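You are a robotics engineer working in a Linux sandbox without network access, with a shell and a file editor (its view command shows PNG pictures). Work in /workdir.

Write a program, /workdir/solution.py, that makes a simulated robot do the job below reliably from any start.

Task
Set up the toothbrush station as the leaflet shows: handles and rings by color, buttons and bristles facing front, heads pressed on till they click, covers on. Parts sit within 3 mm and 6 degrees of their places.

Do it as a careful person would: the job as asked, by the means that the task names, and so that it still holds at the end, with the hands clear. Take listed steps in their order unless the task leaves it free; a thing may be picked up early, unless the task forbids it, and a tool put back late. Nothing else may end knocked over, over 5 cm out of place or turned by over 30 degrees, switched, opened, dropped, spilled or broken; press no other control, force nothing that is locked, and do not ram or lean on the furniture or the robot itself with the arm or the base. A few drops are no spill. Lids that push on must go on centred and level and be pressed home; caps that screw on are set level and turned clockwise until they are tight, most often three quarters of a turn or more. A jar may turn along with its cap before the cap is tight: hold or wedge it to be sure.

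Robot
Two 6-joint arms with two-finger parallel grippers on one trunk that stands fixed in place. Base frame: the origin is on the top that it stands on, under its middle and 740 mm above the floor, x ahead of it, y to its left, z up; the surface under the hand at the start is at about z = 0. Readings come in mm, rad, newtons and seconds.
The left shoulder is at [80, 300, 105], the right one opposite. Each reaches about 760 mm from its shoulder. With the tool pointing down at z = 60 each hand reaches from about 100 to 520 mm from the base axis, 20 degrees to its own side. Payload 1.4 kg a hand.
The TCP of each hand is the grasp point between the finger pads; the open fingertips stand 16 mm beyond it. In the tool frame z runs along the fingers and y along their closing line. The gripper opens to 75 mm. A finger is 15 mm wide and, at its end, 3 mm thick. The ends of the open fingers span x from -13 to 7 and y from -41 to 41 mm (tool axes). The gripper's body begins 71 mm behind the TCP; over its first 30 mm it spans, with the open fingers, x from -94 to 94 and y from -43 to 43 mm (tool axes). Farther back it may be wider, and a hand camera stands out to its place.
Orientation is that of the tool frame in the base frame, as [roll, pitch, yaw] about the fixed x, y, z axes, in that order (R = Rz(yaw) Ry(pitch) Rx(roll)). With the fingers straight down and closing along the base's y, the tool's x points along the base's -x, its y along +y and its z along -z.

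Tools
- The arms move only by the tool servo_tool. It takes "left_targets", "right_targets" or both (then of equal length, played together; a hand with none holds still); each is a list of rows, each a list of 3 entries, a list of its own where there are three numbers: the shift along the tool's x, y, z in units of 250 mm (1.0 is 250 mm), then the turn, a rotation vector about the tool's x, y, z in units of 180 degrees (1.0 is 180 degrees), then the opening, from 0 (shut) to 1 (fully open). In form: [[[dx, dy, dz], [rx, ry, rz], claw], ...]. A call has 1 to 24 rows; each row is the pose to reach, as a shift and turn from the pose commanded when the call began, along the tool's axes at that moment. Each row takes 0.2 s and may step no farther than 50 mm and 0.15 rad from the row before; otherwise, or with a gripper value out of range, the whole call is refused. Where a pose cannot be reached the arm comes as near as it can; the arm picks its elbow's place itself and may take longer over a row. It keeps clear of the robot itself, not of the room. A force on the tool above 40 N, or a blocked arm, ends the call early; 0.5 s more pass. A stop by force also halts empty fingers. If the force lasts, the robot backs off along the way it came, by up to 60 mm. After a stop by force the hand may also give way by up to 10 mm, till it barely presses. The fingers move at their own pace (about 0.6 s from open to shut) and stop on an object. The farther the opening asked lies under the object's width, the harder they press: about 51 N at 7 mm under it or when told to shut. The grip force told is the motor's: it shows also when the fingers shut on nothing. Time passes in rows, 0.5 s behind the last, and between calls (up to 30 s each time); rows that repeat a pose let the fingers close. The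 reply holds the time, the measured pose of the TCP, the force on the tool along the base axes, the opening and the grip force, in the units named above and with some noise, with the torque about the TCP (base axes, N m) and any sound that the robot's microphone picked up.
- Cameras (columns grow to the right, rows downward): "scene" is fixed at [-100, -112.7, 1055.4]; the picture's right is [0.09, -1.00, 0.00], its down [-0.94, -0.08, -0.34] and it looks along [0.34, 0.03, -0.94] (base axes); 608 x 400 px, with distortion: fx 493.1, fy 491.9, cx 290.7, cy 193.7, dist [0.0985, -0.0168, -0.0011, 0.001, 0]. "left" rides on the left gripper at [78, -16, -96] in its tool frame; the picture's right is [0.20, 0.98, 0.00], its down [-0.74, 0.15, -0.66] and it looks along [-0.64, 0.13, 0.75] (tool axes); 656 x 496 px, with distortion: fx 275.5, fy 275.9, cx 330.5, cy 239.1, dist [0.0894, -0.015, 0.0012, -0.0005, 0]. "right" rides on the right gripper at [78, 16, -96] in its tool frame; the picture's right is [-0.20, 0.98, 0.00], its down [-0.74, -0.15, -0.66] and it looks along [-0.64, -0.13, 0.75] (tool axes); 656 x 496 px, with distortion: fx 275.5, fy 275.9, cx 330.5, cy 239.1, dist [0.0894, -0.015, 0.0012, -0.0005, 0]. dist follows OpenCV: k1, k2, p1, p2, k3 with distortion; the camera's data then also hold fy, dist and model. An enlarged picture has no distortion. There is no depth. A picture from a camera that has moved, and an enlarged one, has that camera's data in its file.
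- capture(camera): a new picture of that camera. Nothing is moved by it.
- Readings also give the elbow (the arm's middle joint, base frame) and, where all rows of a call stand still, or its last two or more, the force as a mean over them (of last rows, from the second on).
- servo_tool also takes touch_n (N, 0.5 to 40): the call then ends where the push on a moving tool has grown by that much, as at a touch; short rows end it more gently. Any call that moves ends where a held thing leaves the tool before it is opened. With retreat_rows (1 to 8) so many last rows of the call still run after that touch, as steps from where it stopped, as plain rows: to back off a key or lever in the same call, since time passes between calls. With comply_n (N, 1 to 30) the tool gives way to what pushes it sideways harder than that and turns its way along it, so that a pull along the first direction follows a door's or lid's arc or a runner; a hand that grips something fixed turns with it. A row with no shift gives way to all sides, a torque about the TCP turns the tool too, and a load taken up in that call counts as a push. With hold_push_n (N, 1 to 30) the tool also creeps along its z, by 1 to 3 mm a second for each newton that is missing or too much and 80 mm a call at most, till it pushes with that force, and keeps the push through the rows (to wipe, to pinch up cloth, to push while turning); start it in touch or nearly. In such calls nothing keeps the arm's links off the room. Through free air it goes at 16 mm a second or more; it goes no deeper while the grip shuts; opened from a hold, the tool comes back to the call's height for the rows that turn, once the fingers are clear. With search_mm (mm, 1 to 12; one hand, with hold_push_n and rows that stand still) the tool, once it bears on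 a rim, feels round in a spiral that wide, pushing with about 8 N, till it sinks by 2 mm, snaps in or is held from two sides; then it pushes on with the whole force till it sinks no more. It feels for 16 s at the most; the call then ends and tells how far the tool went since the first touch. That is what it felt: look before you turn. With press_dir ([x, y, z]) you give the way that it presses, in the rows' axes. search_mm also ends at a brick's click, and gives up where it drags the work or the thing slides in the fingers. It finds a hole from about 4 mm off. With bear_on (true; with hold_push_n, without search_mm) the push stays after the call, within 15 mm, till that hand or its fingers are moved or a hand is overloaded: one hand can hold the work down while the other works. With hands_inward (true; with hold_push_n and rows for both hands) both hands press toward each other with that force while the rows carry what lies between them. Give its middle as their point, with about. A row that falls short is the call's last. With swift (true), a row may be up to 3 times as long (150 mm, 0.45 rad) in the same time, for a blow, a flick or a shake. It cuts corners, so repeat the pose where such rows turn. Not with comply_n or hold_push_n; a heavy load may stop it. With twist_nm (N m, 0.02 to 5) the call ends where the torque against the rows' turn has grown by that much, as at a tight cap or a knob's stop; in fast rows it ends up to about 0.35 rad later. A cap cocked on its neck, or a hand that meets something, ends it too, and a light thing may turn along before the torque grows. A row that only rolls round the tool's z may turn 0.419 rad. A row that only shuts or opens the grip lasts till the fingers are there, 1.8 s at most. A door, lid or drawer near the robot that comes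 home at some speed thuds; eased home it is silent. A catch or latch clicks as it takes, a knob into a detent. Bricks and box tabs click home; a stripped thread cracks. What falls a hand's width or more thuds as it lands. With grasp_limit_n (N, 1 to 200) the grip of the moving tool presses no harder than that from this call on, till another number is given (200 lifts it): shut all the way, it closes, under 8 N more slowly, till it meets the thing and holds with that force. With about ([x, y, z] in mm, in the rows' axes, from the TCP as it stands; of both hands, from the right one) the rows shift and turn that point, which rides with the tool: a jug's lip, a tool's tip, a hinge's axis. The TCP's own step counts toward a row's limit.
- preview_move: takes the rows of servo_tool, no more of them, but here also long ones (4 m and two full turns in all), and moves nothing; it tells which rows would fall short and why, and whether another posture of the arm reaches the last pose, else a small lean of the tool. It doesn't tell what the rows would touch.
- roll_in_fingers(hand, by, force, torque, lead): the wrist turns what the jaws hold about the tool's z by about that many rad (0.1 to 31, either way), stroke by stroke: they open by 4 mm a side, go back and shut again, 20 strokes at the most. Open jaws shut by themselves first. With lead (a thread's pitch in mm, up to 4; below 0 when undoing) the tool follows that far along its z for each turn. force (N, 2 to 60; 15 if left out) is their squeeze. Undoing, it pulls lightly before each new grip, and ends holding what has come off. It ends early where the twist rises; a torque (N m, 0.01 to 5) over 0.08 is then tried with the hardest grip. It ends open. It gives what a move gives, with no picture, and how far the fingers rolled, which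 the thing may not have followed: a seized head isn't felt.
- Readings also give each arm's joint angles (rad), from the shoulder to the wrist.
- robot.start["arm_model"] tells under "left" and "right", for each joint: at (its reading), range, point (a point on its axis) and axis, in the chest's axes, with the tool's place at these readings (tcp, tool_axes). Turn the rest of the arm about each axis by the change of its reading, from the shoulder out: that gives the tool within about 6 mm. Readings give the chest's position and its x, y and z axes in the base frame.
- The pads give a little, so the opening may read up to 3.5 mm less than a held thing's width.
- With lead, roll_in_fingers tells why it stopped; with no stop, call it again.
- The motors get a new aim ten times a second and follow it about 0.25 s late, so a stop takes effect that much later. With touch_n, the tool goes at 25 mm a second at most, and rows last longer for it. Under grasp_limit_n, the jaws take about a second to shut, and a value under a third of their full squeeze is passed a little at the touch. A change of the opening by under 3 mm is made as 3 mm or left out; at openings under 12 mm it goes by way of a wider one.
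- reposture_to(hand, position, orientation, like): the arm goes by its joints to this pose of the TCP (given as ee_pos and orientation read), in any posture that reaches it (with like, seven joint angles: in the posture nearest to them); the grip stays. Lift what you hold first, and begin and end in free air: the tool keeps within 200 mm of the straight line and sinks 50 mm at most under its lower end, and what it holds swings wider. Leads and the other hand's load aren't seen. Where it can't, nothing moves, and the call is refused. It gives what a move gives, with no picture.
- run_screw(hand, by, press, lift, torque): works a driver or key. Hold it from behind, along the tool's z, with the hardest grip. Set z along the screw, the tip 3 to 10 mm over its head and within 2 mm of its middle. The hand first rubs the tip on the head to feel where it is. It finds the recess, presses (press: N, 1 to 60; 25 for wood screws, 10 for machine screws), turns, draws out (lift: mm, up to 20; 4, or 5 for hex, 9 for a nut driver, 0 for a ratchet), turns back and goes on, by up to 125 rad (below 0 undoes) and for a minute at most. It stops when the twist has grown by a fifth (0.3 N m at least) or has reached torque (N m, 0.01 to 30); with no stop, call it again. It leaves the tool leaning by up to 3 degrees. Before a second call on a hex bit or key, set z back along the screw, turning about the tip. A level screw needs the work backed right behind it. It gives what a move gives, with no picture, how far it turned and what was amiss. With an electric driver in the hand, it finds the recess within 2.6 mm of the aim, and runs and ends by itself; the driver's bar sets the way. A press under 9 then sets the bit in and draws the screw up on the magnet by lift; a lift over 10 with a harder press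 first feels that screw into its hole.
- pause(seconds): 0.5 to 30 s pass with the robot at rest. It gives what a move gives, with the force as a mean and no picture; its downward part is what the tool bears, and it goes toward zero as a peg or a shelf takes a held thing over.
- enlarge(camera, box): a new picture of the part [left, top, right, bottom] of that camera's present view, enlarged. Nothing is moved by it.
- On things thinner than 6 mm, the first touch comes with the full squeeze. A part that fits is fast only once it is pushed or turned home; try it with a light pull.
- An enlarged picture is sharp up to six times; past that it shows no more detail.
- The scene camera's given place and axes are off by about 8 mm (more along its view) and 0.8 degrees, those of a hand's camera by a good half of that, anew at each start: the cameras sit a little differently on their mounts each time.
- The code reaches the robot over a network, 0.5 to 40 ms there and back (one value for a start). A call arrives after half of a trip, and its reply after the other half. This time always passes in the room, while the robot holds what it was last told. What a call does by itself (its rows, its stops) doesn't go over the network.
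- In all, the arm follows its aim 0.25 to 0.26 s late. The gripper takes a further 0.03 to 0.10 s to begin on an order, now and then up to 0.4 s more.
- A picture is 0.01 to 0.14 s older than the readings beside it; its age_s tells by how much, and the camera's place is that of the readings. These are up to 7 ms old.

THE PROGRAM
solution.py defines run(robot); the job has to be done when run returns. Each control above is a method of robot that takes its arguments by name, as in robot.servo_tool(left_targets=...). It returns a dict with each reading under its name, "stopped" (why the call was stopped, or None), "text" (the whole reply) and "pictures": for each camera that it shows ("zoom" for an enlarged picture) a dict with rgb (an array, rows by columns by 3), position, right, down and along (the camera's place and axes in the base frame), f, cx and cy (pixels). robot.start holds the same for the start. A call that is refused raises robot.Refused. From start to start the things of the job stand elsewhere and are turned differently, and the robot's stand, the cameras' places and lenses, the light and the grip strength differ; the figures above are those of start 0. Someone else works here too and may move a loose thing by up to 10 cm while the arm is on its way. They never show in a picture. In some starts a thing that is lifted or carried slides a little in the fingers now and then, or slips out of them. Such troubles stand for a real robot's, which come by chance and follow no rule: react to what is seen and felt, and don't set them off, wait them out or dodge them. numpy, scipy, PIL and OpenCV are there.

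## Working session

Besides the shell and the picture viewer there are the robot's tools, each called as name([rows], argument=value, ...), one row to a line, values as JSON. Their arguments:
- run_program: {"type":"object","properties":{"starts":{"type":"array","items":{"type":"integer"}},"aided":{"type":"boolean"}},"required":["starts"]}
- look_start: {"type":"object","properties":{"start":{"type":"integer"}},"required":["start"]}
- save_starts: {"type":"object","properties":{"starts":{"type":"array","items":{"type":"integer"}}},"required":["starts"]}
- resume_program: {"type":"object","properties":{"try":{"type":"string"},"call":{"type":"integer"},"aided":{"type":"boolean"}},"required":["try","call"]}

Start 0 reads:
clock: 0.0
left_ee_pos: [398.4, 292.7, 115.9]
left_orientation: [-3.122, -0.001, -3.137]
left_wrist_force: [-0.1, 0.2, -0.2]
left_moment: [-0.03, 0.0, 0.03]
left_opening: 75.1
left_gripper_force: 0.0
left_joint angles: [0.01, 0.435, 0.0, 1.332, 1.379, 1.552, 0.016]
left_elbow: [191.0, 299.2, 345.0]
right_ee_pos: [398.2, -293.1, 122.9]
right_orientation: [3.124, -0.01, 3.133]
right_wrist_force: [0.2, -0.1, -0.8]
right_moment: [0.01, -0.02, 0.0]
right_opening: 75.1
right_gripper_force: 0.0
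right_joint angles: [0.009, 0.442, 0.0, 1.293, 1.417, 1.552, 0.017]
right_elbow: [193.2, -298.8, 344.0]
chest position: [-0.0, 0.0, 105.0]
chest axes: [[1.0, 0.0, 0.0], [0.0, 1.0, 0.0], [0.0, 0.0, 1.0]]
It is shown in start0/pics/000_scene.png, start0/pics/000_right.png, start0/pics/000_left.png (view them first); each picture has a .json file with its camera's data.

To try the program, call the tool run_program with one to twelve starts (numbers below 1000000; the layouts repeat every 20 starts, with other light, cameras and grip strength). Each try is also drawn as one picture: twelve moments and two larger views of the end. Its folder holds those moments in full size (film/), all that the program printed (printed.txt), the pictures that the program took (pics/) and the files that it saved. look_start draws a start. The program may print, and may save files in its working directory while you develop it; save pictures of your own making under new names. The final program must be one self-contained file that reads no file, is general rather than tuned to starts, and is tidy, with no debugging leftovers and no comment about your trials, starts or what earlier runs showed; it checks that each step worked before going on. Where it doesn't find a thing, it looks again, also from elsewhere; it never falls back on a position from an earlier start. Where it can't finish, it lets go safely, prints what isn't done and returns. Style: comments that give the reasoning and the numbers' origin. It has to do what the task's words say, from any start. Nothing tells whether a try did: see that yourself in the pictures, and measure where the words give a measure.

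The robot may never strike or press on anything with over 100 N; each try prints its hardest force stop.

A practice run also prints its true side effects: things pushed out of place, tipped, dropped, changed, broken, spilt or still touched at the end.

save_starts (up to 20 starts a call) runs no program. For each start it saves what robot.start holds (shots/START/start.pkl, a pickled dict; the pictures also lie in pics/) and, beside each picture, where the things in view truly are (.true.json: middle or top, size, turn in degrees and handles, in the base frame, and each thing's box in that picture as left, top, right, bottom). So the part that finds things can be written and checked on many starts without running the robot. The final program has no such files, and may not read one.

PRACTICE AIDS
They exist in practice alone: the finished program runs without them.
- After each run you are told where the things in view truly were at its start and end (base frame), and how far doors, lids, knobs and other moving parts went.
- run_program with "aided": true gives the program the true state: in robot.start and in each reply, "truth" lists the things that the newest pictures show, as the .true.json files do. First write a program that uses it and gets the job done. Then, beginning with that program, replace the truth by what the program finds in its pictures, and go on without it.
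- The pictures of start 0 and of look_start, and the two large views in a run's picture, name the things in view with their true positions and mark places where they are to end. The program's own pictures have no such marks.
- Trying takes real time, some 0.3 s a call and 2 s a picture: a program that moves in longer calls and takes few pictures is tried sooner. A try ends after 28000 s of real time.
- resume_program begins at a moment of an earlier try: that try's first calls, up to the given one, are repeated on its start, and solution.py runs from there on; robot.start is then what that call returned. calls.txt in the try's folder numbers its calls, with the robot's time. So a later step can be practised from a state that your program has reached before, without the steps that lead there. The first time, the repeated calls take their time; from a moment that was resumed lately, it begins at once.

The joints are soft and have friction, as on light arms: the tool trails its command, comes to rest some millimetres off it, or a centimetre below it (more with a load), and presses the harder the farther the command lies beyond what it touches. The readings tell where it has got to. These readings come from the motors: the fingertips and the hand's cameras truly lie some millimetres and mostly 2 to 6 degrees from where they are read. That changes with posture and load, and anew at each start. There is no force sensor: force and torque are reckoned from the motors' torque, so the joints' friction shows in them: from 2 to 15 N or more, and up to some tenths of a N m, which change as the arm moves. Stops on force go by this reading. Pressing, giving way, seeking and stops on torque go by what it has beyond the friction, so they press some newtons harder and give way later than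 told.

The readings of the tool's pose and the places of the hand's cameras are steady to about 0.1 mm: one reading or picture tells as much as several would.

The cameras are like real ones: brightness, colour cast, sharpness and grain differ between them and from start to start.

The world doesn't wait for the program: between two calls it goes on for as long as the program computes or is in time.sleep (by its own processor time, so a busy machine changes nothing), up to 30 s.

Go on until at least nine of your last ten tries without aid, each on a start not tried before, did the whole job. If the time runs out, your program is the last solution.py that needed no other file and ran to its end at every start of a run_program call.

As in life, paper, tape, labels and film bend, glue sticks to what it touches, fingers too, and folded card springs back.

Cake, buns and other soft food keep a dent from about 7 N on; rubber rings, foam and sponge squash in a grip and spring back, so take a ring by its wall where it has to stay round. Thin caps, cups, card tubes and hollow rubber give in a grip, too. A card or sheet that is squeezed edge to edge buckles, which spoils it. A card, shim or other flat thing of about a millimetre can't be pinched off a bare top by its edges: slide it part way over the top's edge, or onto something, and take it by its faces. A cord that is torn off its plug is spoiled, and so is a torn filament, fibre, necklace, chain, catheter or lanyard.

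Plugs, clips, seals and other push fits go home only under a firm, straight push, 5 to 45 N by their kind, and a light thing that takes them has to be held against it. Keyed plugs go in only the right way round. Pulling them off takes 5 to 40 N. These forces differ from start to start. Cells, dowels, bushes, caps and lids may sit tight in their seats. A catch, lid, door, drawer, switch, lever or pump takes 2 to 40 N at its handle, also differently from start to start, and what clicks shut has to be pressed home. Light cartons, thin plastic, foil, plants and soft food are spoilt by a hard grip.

```bash
cd /workdir; ls -laR . | head -50; nproc; free -g; python3 -V; python3 -c "import numpy, scipy, cv2, PIL; print(numpy.__version__, scipy.__version__, cv2.__version__, PIL.__version__)"; pip list 2>/dev/null
```

```text
.:
total 16
drwxr-xr-x  4 agent agent 4096 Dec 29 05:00 .
drwxr-xr-x 22 root  root  4096 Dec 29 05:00 ..
drwxr-xr-x  2 agent agent 4096 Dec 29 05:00 pics
drwxr-xr-x  3 agent agent 4096 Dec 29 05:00 start0

./pics:
total 8
drwxr-xr-x 2 agent agent 4096 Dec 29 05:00 .
drwxr-xr-x 4 agent agent 4096 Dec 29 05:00 ..

./start0:
total 12
drwxr-xr-x 3 agent agent 4096 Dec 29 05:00 .
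drwxr-xr-x 4 agent agent 4096 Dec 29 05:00 ..
drwxr-xr-x 2 agent agent 4096 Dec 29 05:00 pics

./start0/pics:
total 1248
drwxr-xr-x 2 agent agent   4096 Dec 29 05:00 .
drwxr-xr-x 3 agent agent   4096 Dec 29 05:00 ..
-rw-r--r-- 1 agent agent    274 Jan  1  1970 000_left.json
-rw-r--r-- 1 agent agent 417032 Jan  1  1970 000_left.png
-rw-r--r-- 1 agent agent    271 Jan  1  1970 000_right.json
-rw-r--r-- 1 agent agent 421270 Jan  1  1970 000_right.png
-rw-r--r-- 1 agent agent    275 Jan  1  1970 000_scene.json
-rw-r--r-- 1 agent agent 416301 Jan  1  1970 000_scene.png
2
               total        used        free      shared  buff/cache   available
Mem:               3           0           3           0           0           3
Swap:              0           0           0
Python 3.13.15
2.3.5 1.16.1 4.12.0 12.3.0
```

View /workdir/start0/pics/000_scene.png

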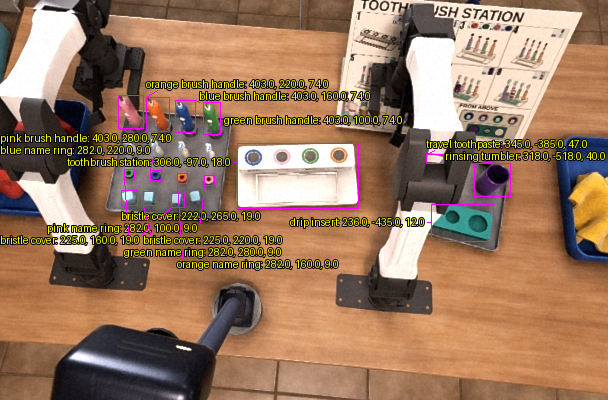

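View /workdir/start0/pics/000_right.png

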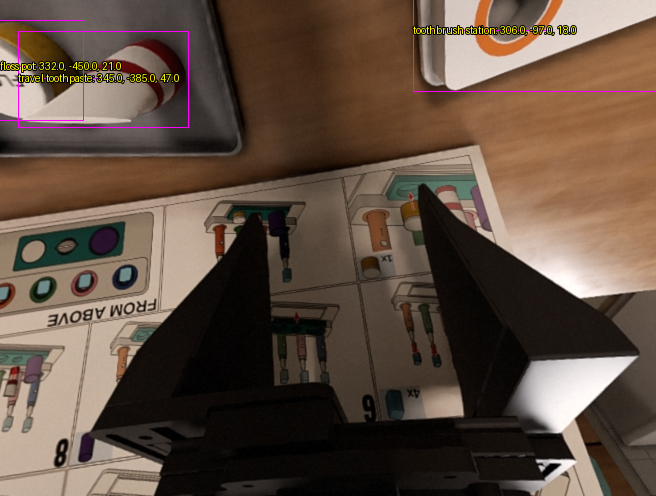

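View /workdir/start0/pics/000_left.png

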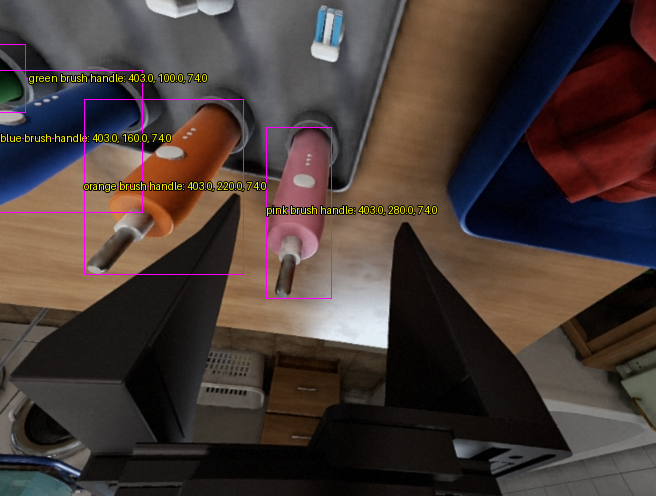

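save_starts(starts=[0,1,2,3,4,5,6,7,8,9,10,11,12,13,14,15,16,17,18,19])

```text
shots/0: start.pkl, pics/000_scene.true.json, pics/000_right.true.json, pics/000_left.true.json
shots/1: start.pkl, pics/000_scene.true.json, pics/000_right.true.json, pics/000_left.true.json
shots/2: start.pkl, pics/000_scene.true.json, pics/000_right.true.json, pics/000_left.true.json
shots/3: start.pkl, pics/000_scene.true.json, pics/000_right.true.json, pics/000_left.true.json
shots/4: start.pkl, pics/000_scene.true.json, pics/000_right.true.json, pics/000_left.true.json
shots/5: start.pkl, pics/000_scene.true.json, pics/000_right.true.json, pics/000_left.true.json
shots/6: start.pkl, pics/000_scene.true.json, pics/000_right.true.json, pics/000_left.true.json
shots/7: start.pkl, pics/000_scene.true.json, pics/000_right.true.json, pics/000_left.true.json
shots/8: start.pkl, pics/000_scene.true.json, pics/000_right.true.json, pics/000_left.true.json
shots/9: start.pkl, pics/000_scene.true.json, pics/000_right.true.json, pics/000_left.true.json
shots/10: start.pkl, pics/000_scene.true.json, pics/000_right.true.json, pics/000_left.true.json
shots/11: start.pkl, pics/000_scene.true.json, pics/000_right.true.json, pics/000_left.true.json
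shots/12: start.pkl, pics/000_scene.true.json, pics/000_right.true.json, pics/000_left.true.json
shots/13: start.pkl, pics/000_scene.true.json, pics/000_right.true.json, pics/000_left.true.json
shots/14: start.pkl, pics/000_scene.true.json, pics/000_right.true.json, pics/000_left.true.json
shots/15: start.pkl, pics/000_scene.true.json, pics/000_right.true.json, pics/000_left.true.json
shots/16: start.pkl, pics/000_scene.true.json, pics/000_right.true.json, pics/000_left.true.json
shots/17: start.pkl, pics/000_scene.true.json, pics/000_right.true.json, pics/000_left.true.json
shots/18: start.pkl, pics/000_scene.true.json, pics/000_right.true.json, pics/000_left.true.json
shots/19: start.pkl, pics/000_scene.true.json, pics/000_right.true.json, pics/000_left.true.json
```

```bash
cd /workdir; cat start0/pics/*.json; ls -R shots | head -40
```

```text
{"position": [321.1, 278.1, 213.6], "right": [-0.2077, 0.9781, -0.0179], "down": [0.7382, 0.1687, 0.6532], "along": [0.6419, 0.1224, -0.7569], "f": 275.5, "cx": 330.5, "cy": 239.1, "fy": 275.9, "dist": [0.0894, -0.015, 0.0012, -0.0005, 0], "model": "radial", "age_s": 0.036}{"position": [321.0, -277.8, 220.8], "right": [0.212, 0.9771, 0.0163], "down": [0.7428, -0.172, 0.647], "along": [0.635, -0.1251, -0.7623], "f": 275.5, "cx": 330.5, "cy": 239.1, "fy": 275.9, "dist": [0.0894, -0.015, 0.0012, -0.0005, 0], "model": "radial", "age_s": 0.047}{"position": [-100.0, -112.7, 1055.4], "right": [0.0887, -0.9961, 0.0], "down": [-0.9377, -0.0835, -0.3374], "along": [0.336, 0.0299, -0.9414], "f": 493.1, "cx": 290.7, "cy": 193.7, "fy": 491.9, "dist": [0.0985, -0.0168, -0.0011, 0.001, 0], "model": "radial", "age_s": 0.046}shots:
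0
1
10
11
12
13
14
15
16
17
18
19
2
3
4
5
6
7
8
9

shots/0:
pics
start.pkl

shots/0/pics:
000_left.json
000_left.png
000_left.true.json
000_right.json
000_right.png
000_right.true.json
000_scene.json
000_scene.png
000_scene.true.json

shots/1:
pics
start.pkl
```

```bash
cd /workdir; python3 -c "
import json,pickle
for c in ['scene','left','right']:
    d=json.load(open(f'shots/0/pics/000_{c}.true.json'))
    print(c, type(d))
    for t in (d if isinstance(d,list) else d.items()): print('  ',t)
s=pickle.load(open('shots/0/start.pkl','rb'))
for k,v in s.items():
    if k=='pictures':
        for c,p in v.items(): print(c,{a:(b if a!='rgb' else b.shape) for a,b in p.items()})
    else: print(k,v)
"
```

```text
scene <class 'dict'>
   ('time_s', 0.0)
   ('things', [{'name': 'toothbrush station', 'centre': [306.0, -97.0, 18.0], 'size': [270.0, 140.0, 36.0], 'yaw': -84.0, 'tilt': 0, 'foot_top_z': [0.0, 36.0], 'box': [237, 143, 358, 208]}, {'name': 'drip insert', 'centre': [236.0, -435.0, 12.0], 'size': [175.0, 59.0, 16.0], 'yaw': -101.0, 'tilt': 0, 'foot_top_z': [4.0, 20.0], 'box': [431, 204, 493, 241]}, {'name': 'rinsing tumbler', 'centre': [318.0, -518.0, 40.0], 'size': [48.0, 48.0, 72.0], 'yaw': -101.0, 'tilt': 0, 'foot_top_z': [4.0, 76.0], 'box': [474, 163, 510, 196]}, {'name': 'travel toothpaste', 'centre': [345.0, -385.0, 47.0], 'size': [39.0, 28.0, 86.0], 'yaw': -101.0, 'tilt': 0, 'foot_top_z': [4.0, 90.0], 'box': [426, 154, 443, 163]}, {'name': 'floss pot', 'centre': [332.0, -450.0, 21.0], 'size': [38.0, 38.0, 34.0], 'yaw': -101.0, 'tilt': 0, 'foot_top_z': [4.0, 38.0]}, {'name': 'blue brush handle', 'centre': [403.0, 160.0, 74.0], 'size': [26.0, 26.0, 139.0], 'yaw': -90.0, 'tilt': 0, 'foot_top_z': [4.0, 143.0], 'box': [175, 100, 195, 132]}, {'name': 'blue name ring',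 'centre': [282.0, 220.0, 9.0], 'size': [22.0, 21.0, 9.0], 'yaw': -90.0, 'tilt': 0, 'foot_top_z': [4.0, 13.0], 'box': [150, 170, 161, 180]}, {'name': 'bristle cover', 'centre': [222.0, 265.0, 19.0], 'size': [20.0, 23.0, 30.0], 'yaw': 28.0, 'tilt': 0, 'foot_top_z': [4.0, 34.0], 'box': [121, 190, 137, 205]}, {'name': 'pink brush handle', 'centre': [403.0, 280.0, 74.0], 'size': [26.0, 26.0, 139.0], 'yaw': -90.0, 'tilt': 0, 'foot_top_z': [4.0, 143.0], 'box': [118, 95, 143, 128]}, {'name': 'pink name ring', 'centre': [282.0, 100.0, 9.0], 'size': [22.0, 21.0, 9.0], 'yaw': -90.0, 'tilt': 0, 'foot_top_z': [4.0, 13.0], 'box': [204, 175, 214, 185]}, {'name': 'bristle cover', 'centre': [225.0, 220.0, 19.0], 'size': [20.0, 23.0, 30.0], 'yaw': -90.0, 'tilt': 0, 'foot_top_z': [4.0, 34.0], 'box': [143, 191, 157, 205]}, {'name': 'green brush handle', 'centre': [403.0, 100.0, 74.0], 'size': [26.0, 26.0, 139.0], 'yaw': -90.0, 'tilt': 0, 'foot_top_z': [4.0, 143.0], 'box': [203, 102, 220, 134]}, {'name': 'green name ring', 'centre': [282.0, 280.0, 9.0], 'size': [22.0, 21.0, 9.0], 'yaw': -90.0, 'tilt': 0, 'foot_top_z': [4.0, 13.0], 'box': [124, 169, 134, 179]}, {'name': 'bristle cover', 'centre': [225.0, 160.0, 19.0], 'size': [20.0, 23.0, 30.0], 'yaw': -90.0, 'tilt': 0, 'foot_top_z': [4.0, 34.0], 'box': [171, 193, 184, 207]}, {'name': 'orange brush handle', 'centre': [403.0, 220.0, 74.0], 'size': [26.0, 26.0, 139.0], 'yaw': -90.0, 'tilt': 0, 'foot_top_z': [4.0, 143.0], 'box': [146, 97, 169, 131]}, {'name': 'orange name ring', 'centre': [282.0, 160.0, 9.0], 'size': [22.0, 21.0, 9.0], 'yaw': -90.0, 'tilt': 0, 'foot_top_z': [4.0, 13.0], 'box': [177, 173, 187, 183]}])
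left <class 'dict'>
   ('time_s', 0.0)
   ('things', [{'name': 'toothbrush station', 'centre': [306.0, -97.0, 18.0], 'size': [270.0, 140.0, 36.0], 'yaw': -84.0, 'tilt': 0, 'foot_top_z': [0.0, 36.0]}, {'name': 'drip insert', 'centre': [236.0, -435.0, 12.0], 'size': [175.0, 59.0, 16.0], 'yaw': -101.0, 'tilt': 0, 'foot_top_z': [4.0, 20.0]}, {'name': 'rinsing tumbler', 'centre': [318.0, -518.0, 40.0], 'size': [48.0, 48.0, 72.0], 'yaw': -101.0, 'tilt': 0, 'foot_top_z': [4.0, 76.0]}, {'name': 'travel toothpaste', 'centre': [345.0, -385.0, 47.0], 'size': [39.0, 28.0, 86.0], 'yaw': -101.0, 'tilt': 0, 'foot_top_z': [4.0, 90.0]}, {'name': 'floss pot', 'centre': [332.0, -450.0, 21.0], 'size': [38.0, 38.0, 34.0], 'yaw': -101.0, 'tilt': 0, 'foot_top_z': [4.0, 38.0]}, {'name': 'blue brush handle', 'centre': [403.0, 160.0, 74.0], 'size': [26.0, 26.0, 139.0], 'yaw': -90.0, 'tilt': 0, 'foot_top_z': [4.0, 143.0], 'box': [-22, 70, 142, 212]}, {'name': 'blue name ring', 'centre': [282.0, 220.0, 9.0], 'size': [22.0, 21.0, 9.0], 'yaw': -90.0, 'tilt': 0, 'foot_top_z': [4.0, 13.0]}, {'name': 'bristle cover', 'centre': [222.0, 265.0, 19.0], 'size': [20.0, 23.0, 30.0], 'yaw': 28.0, 'tilt': 0, 'foot_top_z': [4.0, 34.0]}, {'name': 'pink brush handle', 'centre': [403.0, 280.0, 74.0], 'size': [26.0, 26.0, 139.0], 'yaw': -90.0, 'tilt': 0, 'foot_top_z': [4.0, 143.0], 'box': [266, 127, 331, 298]}, {'name': 'pink name ring', 'centre': [282.0, 100.0, 9.0], 'size': [22.0, 21.0, 9.0], 'yaw': -90.0, 'tilt': 0, 'foot_top_z': [4.0, 13.0]}, {'name': 'bristle cover', 'centre': [225.0, 220.0, 19.0], 'size': [20.0, 23.0, 30.0], 'yaw': -90.0, 'tilt': 0, 'foot_top_z': [4.0, 34.0]}, {'name': 'green brush handle', 'centre': [403.0, 100.0, 74.0], 'size': [26.0, 26.0, 139.0], 'yaw': -90.0, 'tilt': 0, 'foot_top_z': [4.0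, 143.0], 'box': [-24, 44, 25, 112]}, {'name': 'green name ring', 'centre': [282.0, 280.0, 9.0], 'size': [22.0, 21.0, 9.0], 'yaw': -90.0, 'tilt': 0, 'foot_top_z': [4.0, 13.0]}, {'name': 'bristle cover', 'centre': [225.0, 160.0, 19.0], 'size': [20.0, 23.0, 30.0], 'yaw': -90.0, 'tilt': 0, 'foot_top_z': [4.0, 34.0]}, {'name': 'orange brush handle', 'centre': [403.0, 220.0, 74.0], 'size': [26.0, 26.0, 139.0], 'yaw': -90.0, 'tilt': 0, 'foot_top_z': [4.0, 143.0], 'box': [84, 99, 243, 274]}, {'name': 'orange name ring', 'centre': [282.0, 160.0, 9.0], 'size': [22.0, 21.0, 9.0], 'yaw': -90.0, 'tilt': 0, 'foot_top_z': [4.0, 13.0]}])
right <class 'dict'>
   ('time_s', 0.0)
   ('things', [{'name': 'toothbrush station', 'centre': [306.0, -97.0, 18.0], 'size': [270.0, 140.0, 36.0], 'yaw': -84.0, 'tilt': 0, 'foot_top_z': [0.0, 36.0], 'box': [413, -33, 687, 91]}, {'name': 'drip insert', 'centre': [236.0, -435.0, 12.0], 'size': [175.0, 59.0, 16.0], 'yaw': -101.0, 'tilt': 0, 'foot_top_z': [4.0, 20.0]}, {'name': 'rinsing tumbler', 'centre': [318.0, -518.0, 40.0], 'size': [48.0, 48.0, 72.0], 'yaw': -101.0, 'tilt': 0, 'foot_top_z': [4.0, 76.0]}, {'name': 'travel toothpaste', 'centre': [345.0, -385.0, 47.0], 'size': [39.0, 28.0, 86.0], 'yaw': -101.0, 'tilt': 0, 'foot_top_z': [4.0, 90.0], 'box': [18, 31, 188, 127]}, {'name': 'floss pot', 'centre': [332.0, -450.0, 21.0], 'size': [38.0, 38.0, 34.0], 'yaw': -101.0, 'tilt': 0, 'foot_top_z': [4.0, 38.0], 'box': [-25, 20, 83, 120]}, {'name': 'blue brush handle', 'centre': [403.0, 160.0, 74.0], 'size': [26.0, 26.0, 139.0], 'yaw': -90.0, 'tilt': 0, 'foot_top_z': [4.0, 143.0]}, {'name': 'blue name ring', 'centre': [282.0, 220.0, 9.0], 'size': [22.0, 21.0, 9.0], 'yaw': -90.0, 'tilt': 0, 'foot_top_z': [4.0, 13.0]}, {'name': 'bristle cover', 'centre': [222.0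, 265.0, 19.0], 'size': [20.0, 23.0, 30.0], 'yaw': 28.0, 'tilt': 0, 'foot_top_z': [4.0, 34.0]}, {'name': 'pink brush handle', 'centre': [403.0, 280.0, 74.0], 'size': [26.0, 26.0, 139.0], 'yaw': -90.0, 'tilt': 0, 'foot_top_z': [4.0, 143.0]}, {'name': 'pink name ring', 'centre': [282.0, 100.0, 9.0], 'size': [22.0, 21.0, 9.0], 'yaw': -90.0, 'tilt': 0, 'foot_top_z': [4.0, 13.0]}, {'name': 'bristle cover', 'centre': [225.0, 220.0, 19.0], 'size': [20.0, 23.0, 30.0], 'yaw': -90.0, 'tilt': 0, 'foot_top_z': [4.0, 34.0]}, {'name': 'green brush handle', 'centre': [403.0, 100.0, 74.0], 'size': [26.0, 26.0, 139.0], 'yaw': -90.0, 'tilt': 0, 'foot_top_z': [4.0, 143.0]}, {'name': 'green name ring', 'centre': [282.0, 280.0, 9.0], 'size': [22.0, 21.0, 9.0], 'yaw': -90.0, 'tilt': 0, 'foot_top_z': [4.0, 13.0]}, {'name': 'bristle cover', 'centre': [225.0, 160.0, 19.0], 'size': [20.0, 23.0, 30.0], 'yaw': -90.0, 'tilt': 0, 'foot_top_z': [4.0, 34.0]}, {'name': 'orange brush handle', 'centre': [403.0, 220.0, 74.0], 'size': [26.0, 26.0, 139.0], 'yaw': -90.0, 'tilt': 0, 'foot_top_z': [4.0, 143.0]}, {'name': 'orange name ring', 'centre': [282.0, 160.0, 9.0], 'size': [22.0, 21.0, 9.0], 'yaw': -90.0, 'tilt': 0, 'foot_top_z': [4.0, 13.0]}])
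stopped None
text clock: 0.0
left_ee_pos: [398.4, 292.7, 115.9]
left_orientation: [-3.122, -0.001, -3.137]
left_wrist_force: [-0.1, 0.2, -0.2]
left_moment: [-0.03, 0.0, 0.03]
left_opening: 75.1
left_gripper_force: 0.0
left_joint angles: [0.01, 0.435, 0.0, 1.332, 1.379, 1.552, 0.016]
left_elbow: [191.0, 299.2, 345.0]
right_ee_pos: [398.2, -293.1, 122.9]
right_orientation: [3.124, -0.01, 3.133]
right_wrist_force: [0.2, -0.1, -0.8]
right_moment: [0.01, -0.02, 0.0]
right_opening: 75.1
right_gripper_force: 0.0
right_joint angles: [0.009, 0.442, 0.0, 1.293, 1.417, 1.552, 0.017]
right_elbow: [193.2, -298.8, 344.0]
chest position: [-0.0, 0.0, 105.0]
chest axes: [[1.0, 0.0, 0.0], [0.0, 1.0, 0.0], [0.0, 0.0, 1.0]]
clock 0.0
left_ee_pos [398.4, 292.7, 115.9]
left_orientation [-3.122, -0.001, -3.137]
left_wrist_force [-0.1, 0.2, -0.2]
left_moment [-0.03, 0.0, 0.03]
left_opening 75.1
left_gripper_force 0.0
left_joint angles [0.01, 0.435, 0.0, 1.332, 1.379, 1.552, 0.016]
left_elbow [191.0, 299.2, 345.0]
right_ee_pos [398.2, -293.1, 122.9]
right_orientation [3.124, -0.01, 3.133]
right_wrist_force [0.2, -0.1, -0.8]
right_moment [0.01, -0.02, 0.0]
right_opening 75.1
right_gripper_force 0.0
right_joint angles [0.009, 0.442, 0.0, 1.293, 1.417, 1.552, 0.017]
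right_elbow [193.2, -298.8, 344.0]
chest position [-0.0, 0.0, 105.0]
chest axes [[1.0, 0.0, 0.0], [0.0, 1.0, 0.0], [0.0, 0.0, 1.0]]
scene {'position': array([-100. , -112.7, 1055.4]), 'right': array([ 0.0887, -0.9961,  0.    ]), 'down': array([-0.9377, -0.0835, -0.3374]), 'along': array([ 0.336 ,  0.0299, -0.9414]), 'f': 493.1, 'cx': 290.7, 'cy': 193.7, 'fy': 491.9, 'dist': array([ 0.0985, -0.0168, -0.0011,  0.001 ,  0.    ]), 'model': 'radial', 'age_s': 0.046, 'rgb': (400, 608, 3)}
right {'position': array([ 321. , -277.8,  220.8]), 'right': array([0.212 , 0.9771, 0.0163]), 'down': array([ 0.7428, -0.172 ,  0.647 ]), 'along': array([ 0.635 , -0.1251, -0.7623]), 'f': 275.5, 'cx': 330.5, 'cy': 239.1, 'fy': 275.9, 'dist': array([ 0.0894, -0.015 ,  0.0012, -0.0005,  0.    ]), 'model': 'radial', 'age_s': 0.047, 'rgb': (496, 656, 3)}
left {'position': array([321.1, 278.1, 213.6]), 'right': array([-0.2077,  0.9781, -0.0179]), 'down': array([0.7382, 0.1687, 0.6532]), 'along': array([ 0.6419,  0.1224, -0.7569]), 'f': 275.5, 'cx': 330.5, 'cy': 239.1, 'fy': 275.9, 'dist': array([ 0.0894, -0.015 ,  0.0012, -0.0005,  0.    ]), 'model': 'radial', 'age_s': 0.036, 'rgb': (496, 656, 3)}
arm_model {'left': {'at': [0.01065, 0.43371, 0.0, 1.33186, 1.37794, 1.55195, 0.01606], 'range': [[-2.58309, 3.01942], [-1.53589, 2.05949], [0.0, 0.0], [0.03491, 3.05433], [-1.53589, 1.53589], [0.03491, 3.10669], [-2.05949, 2.05949]], 'point': [[60.0, 300.0, -40.9], [80.0, 299.8, 0.0], [80.0, 299.8, 0.0], [191.0, 298.6, 239.6], [442.9, 295.9, 251.0], [482.3, 295.5, 177.0], [442.7, 295.3, 141.7]], 'axis': [[0.0, 0.0, -1.0], [0.0106, 0.9999, 0.0], [0.0, 0.0, 0.0], [0.0106, 0.9999, 0.0], [0.0106, 0.9999, 0.0], [0.9999, -0.0106, -0.002], [0.0022, 0.0188, 0.9998]], 'slides': [False, False, False, False, False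, False, False], 'tcp': [398.4, 292.6, 10.9], 'tool_axes': [[-1.0, -0.0055, 0.0023], [-0.0056, 0.9998, -0.0187], [-0.0022, -0.0188, -0.9998]]}, 'right': {'at': [0.00942, 0.44244, 0.0, 1.29242, 1.41686, 1.5523, 0.01763], 'range': [[-2.58309, 3.01942], [-1.53589, 2.05949], [0.0, 0.0], [0.03491, 3.05433], [-1.53589, 1.53589], [0.03491, 3.10669], [-2.05949, 2.05949]], 'point': [[60.0, -300.0, -40.9], [80.0, -299.8, 0.0], [80.0, -299.8, 0.0], [193.0, -298.7, 238.6], [444.5, -296.4, 257.8], [483.3, -296.0, 183.4], [443.4, -295.8, 148.5]], 'axis': [[0.0, 0.0, 1.0], [-0.0094, 1.0, 0.0], [0.0, 0.0, 0.0], [-0.0094, 1.0, 0.0], [-0.0094, 1.0, 0.0], [-0.9999, -0.0094, 0.01], [-0.0102, 0.0184, -0.9998]], 'slides': [False, False, False, False, False, False, False], 'tcp': [398.1, -293.0, 18.0], 'tool_axes': [[-0.9999, 0.0083, 0.0103], [0.0085, 0.9998, 0.0183], [-0.0102, 0.0184, -0.9998]]}}
```

```bash
cd /workdir; mkdir -p v; python3 -c "
from PIL import Image
for k in range(0,20,4):
  W=Image.new('RGB',(608*2*3//2,400*2*3//2))
  for i in range(4):
    im=Image.open(f'shots/{k+i}/pics/000_scene.png').resize((912,600),Image.LANCZOS)
    W.paste(im,((i%2)*912,(i//2)*600))
  W.save(f'v/scenes{k}.png')
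"
```

```text
(no output)
```

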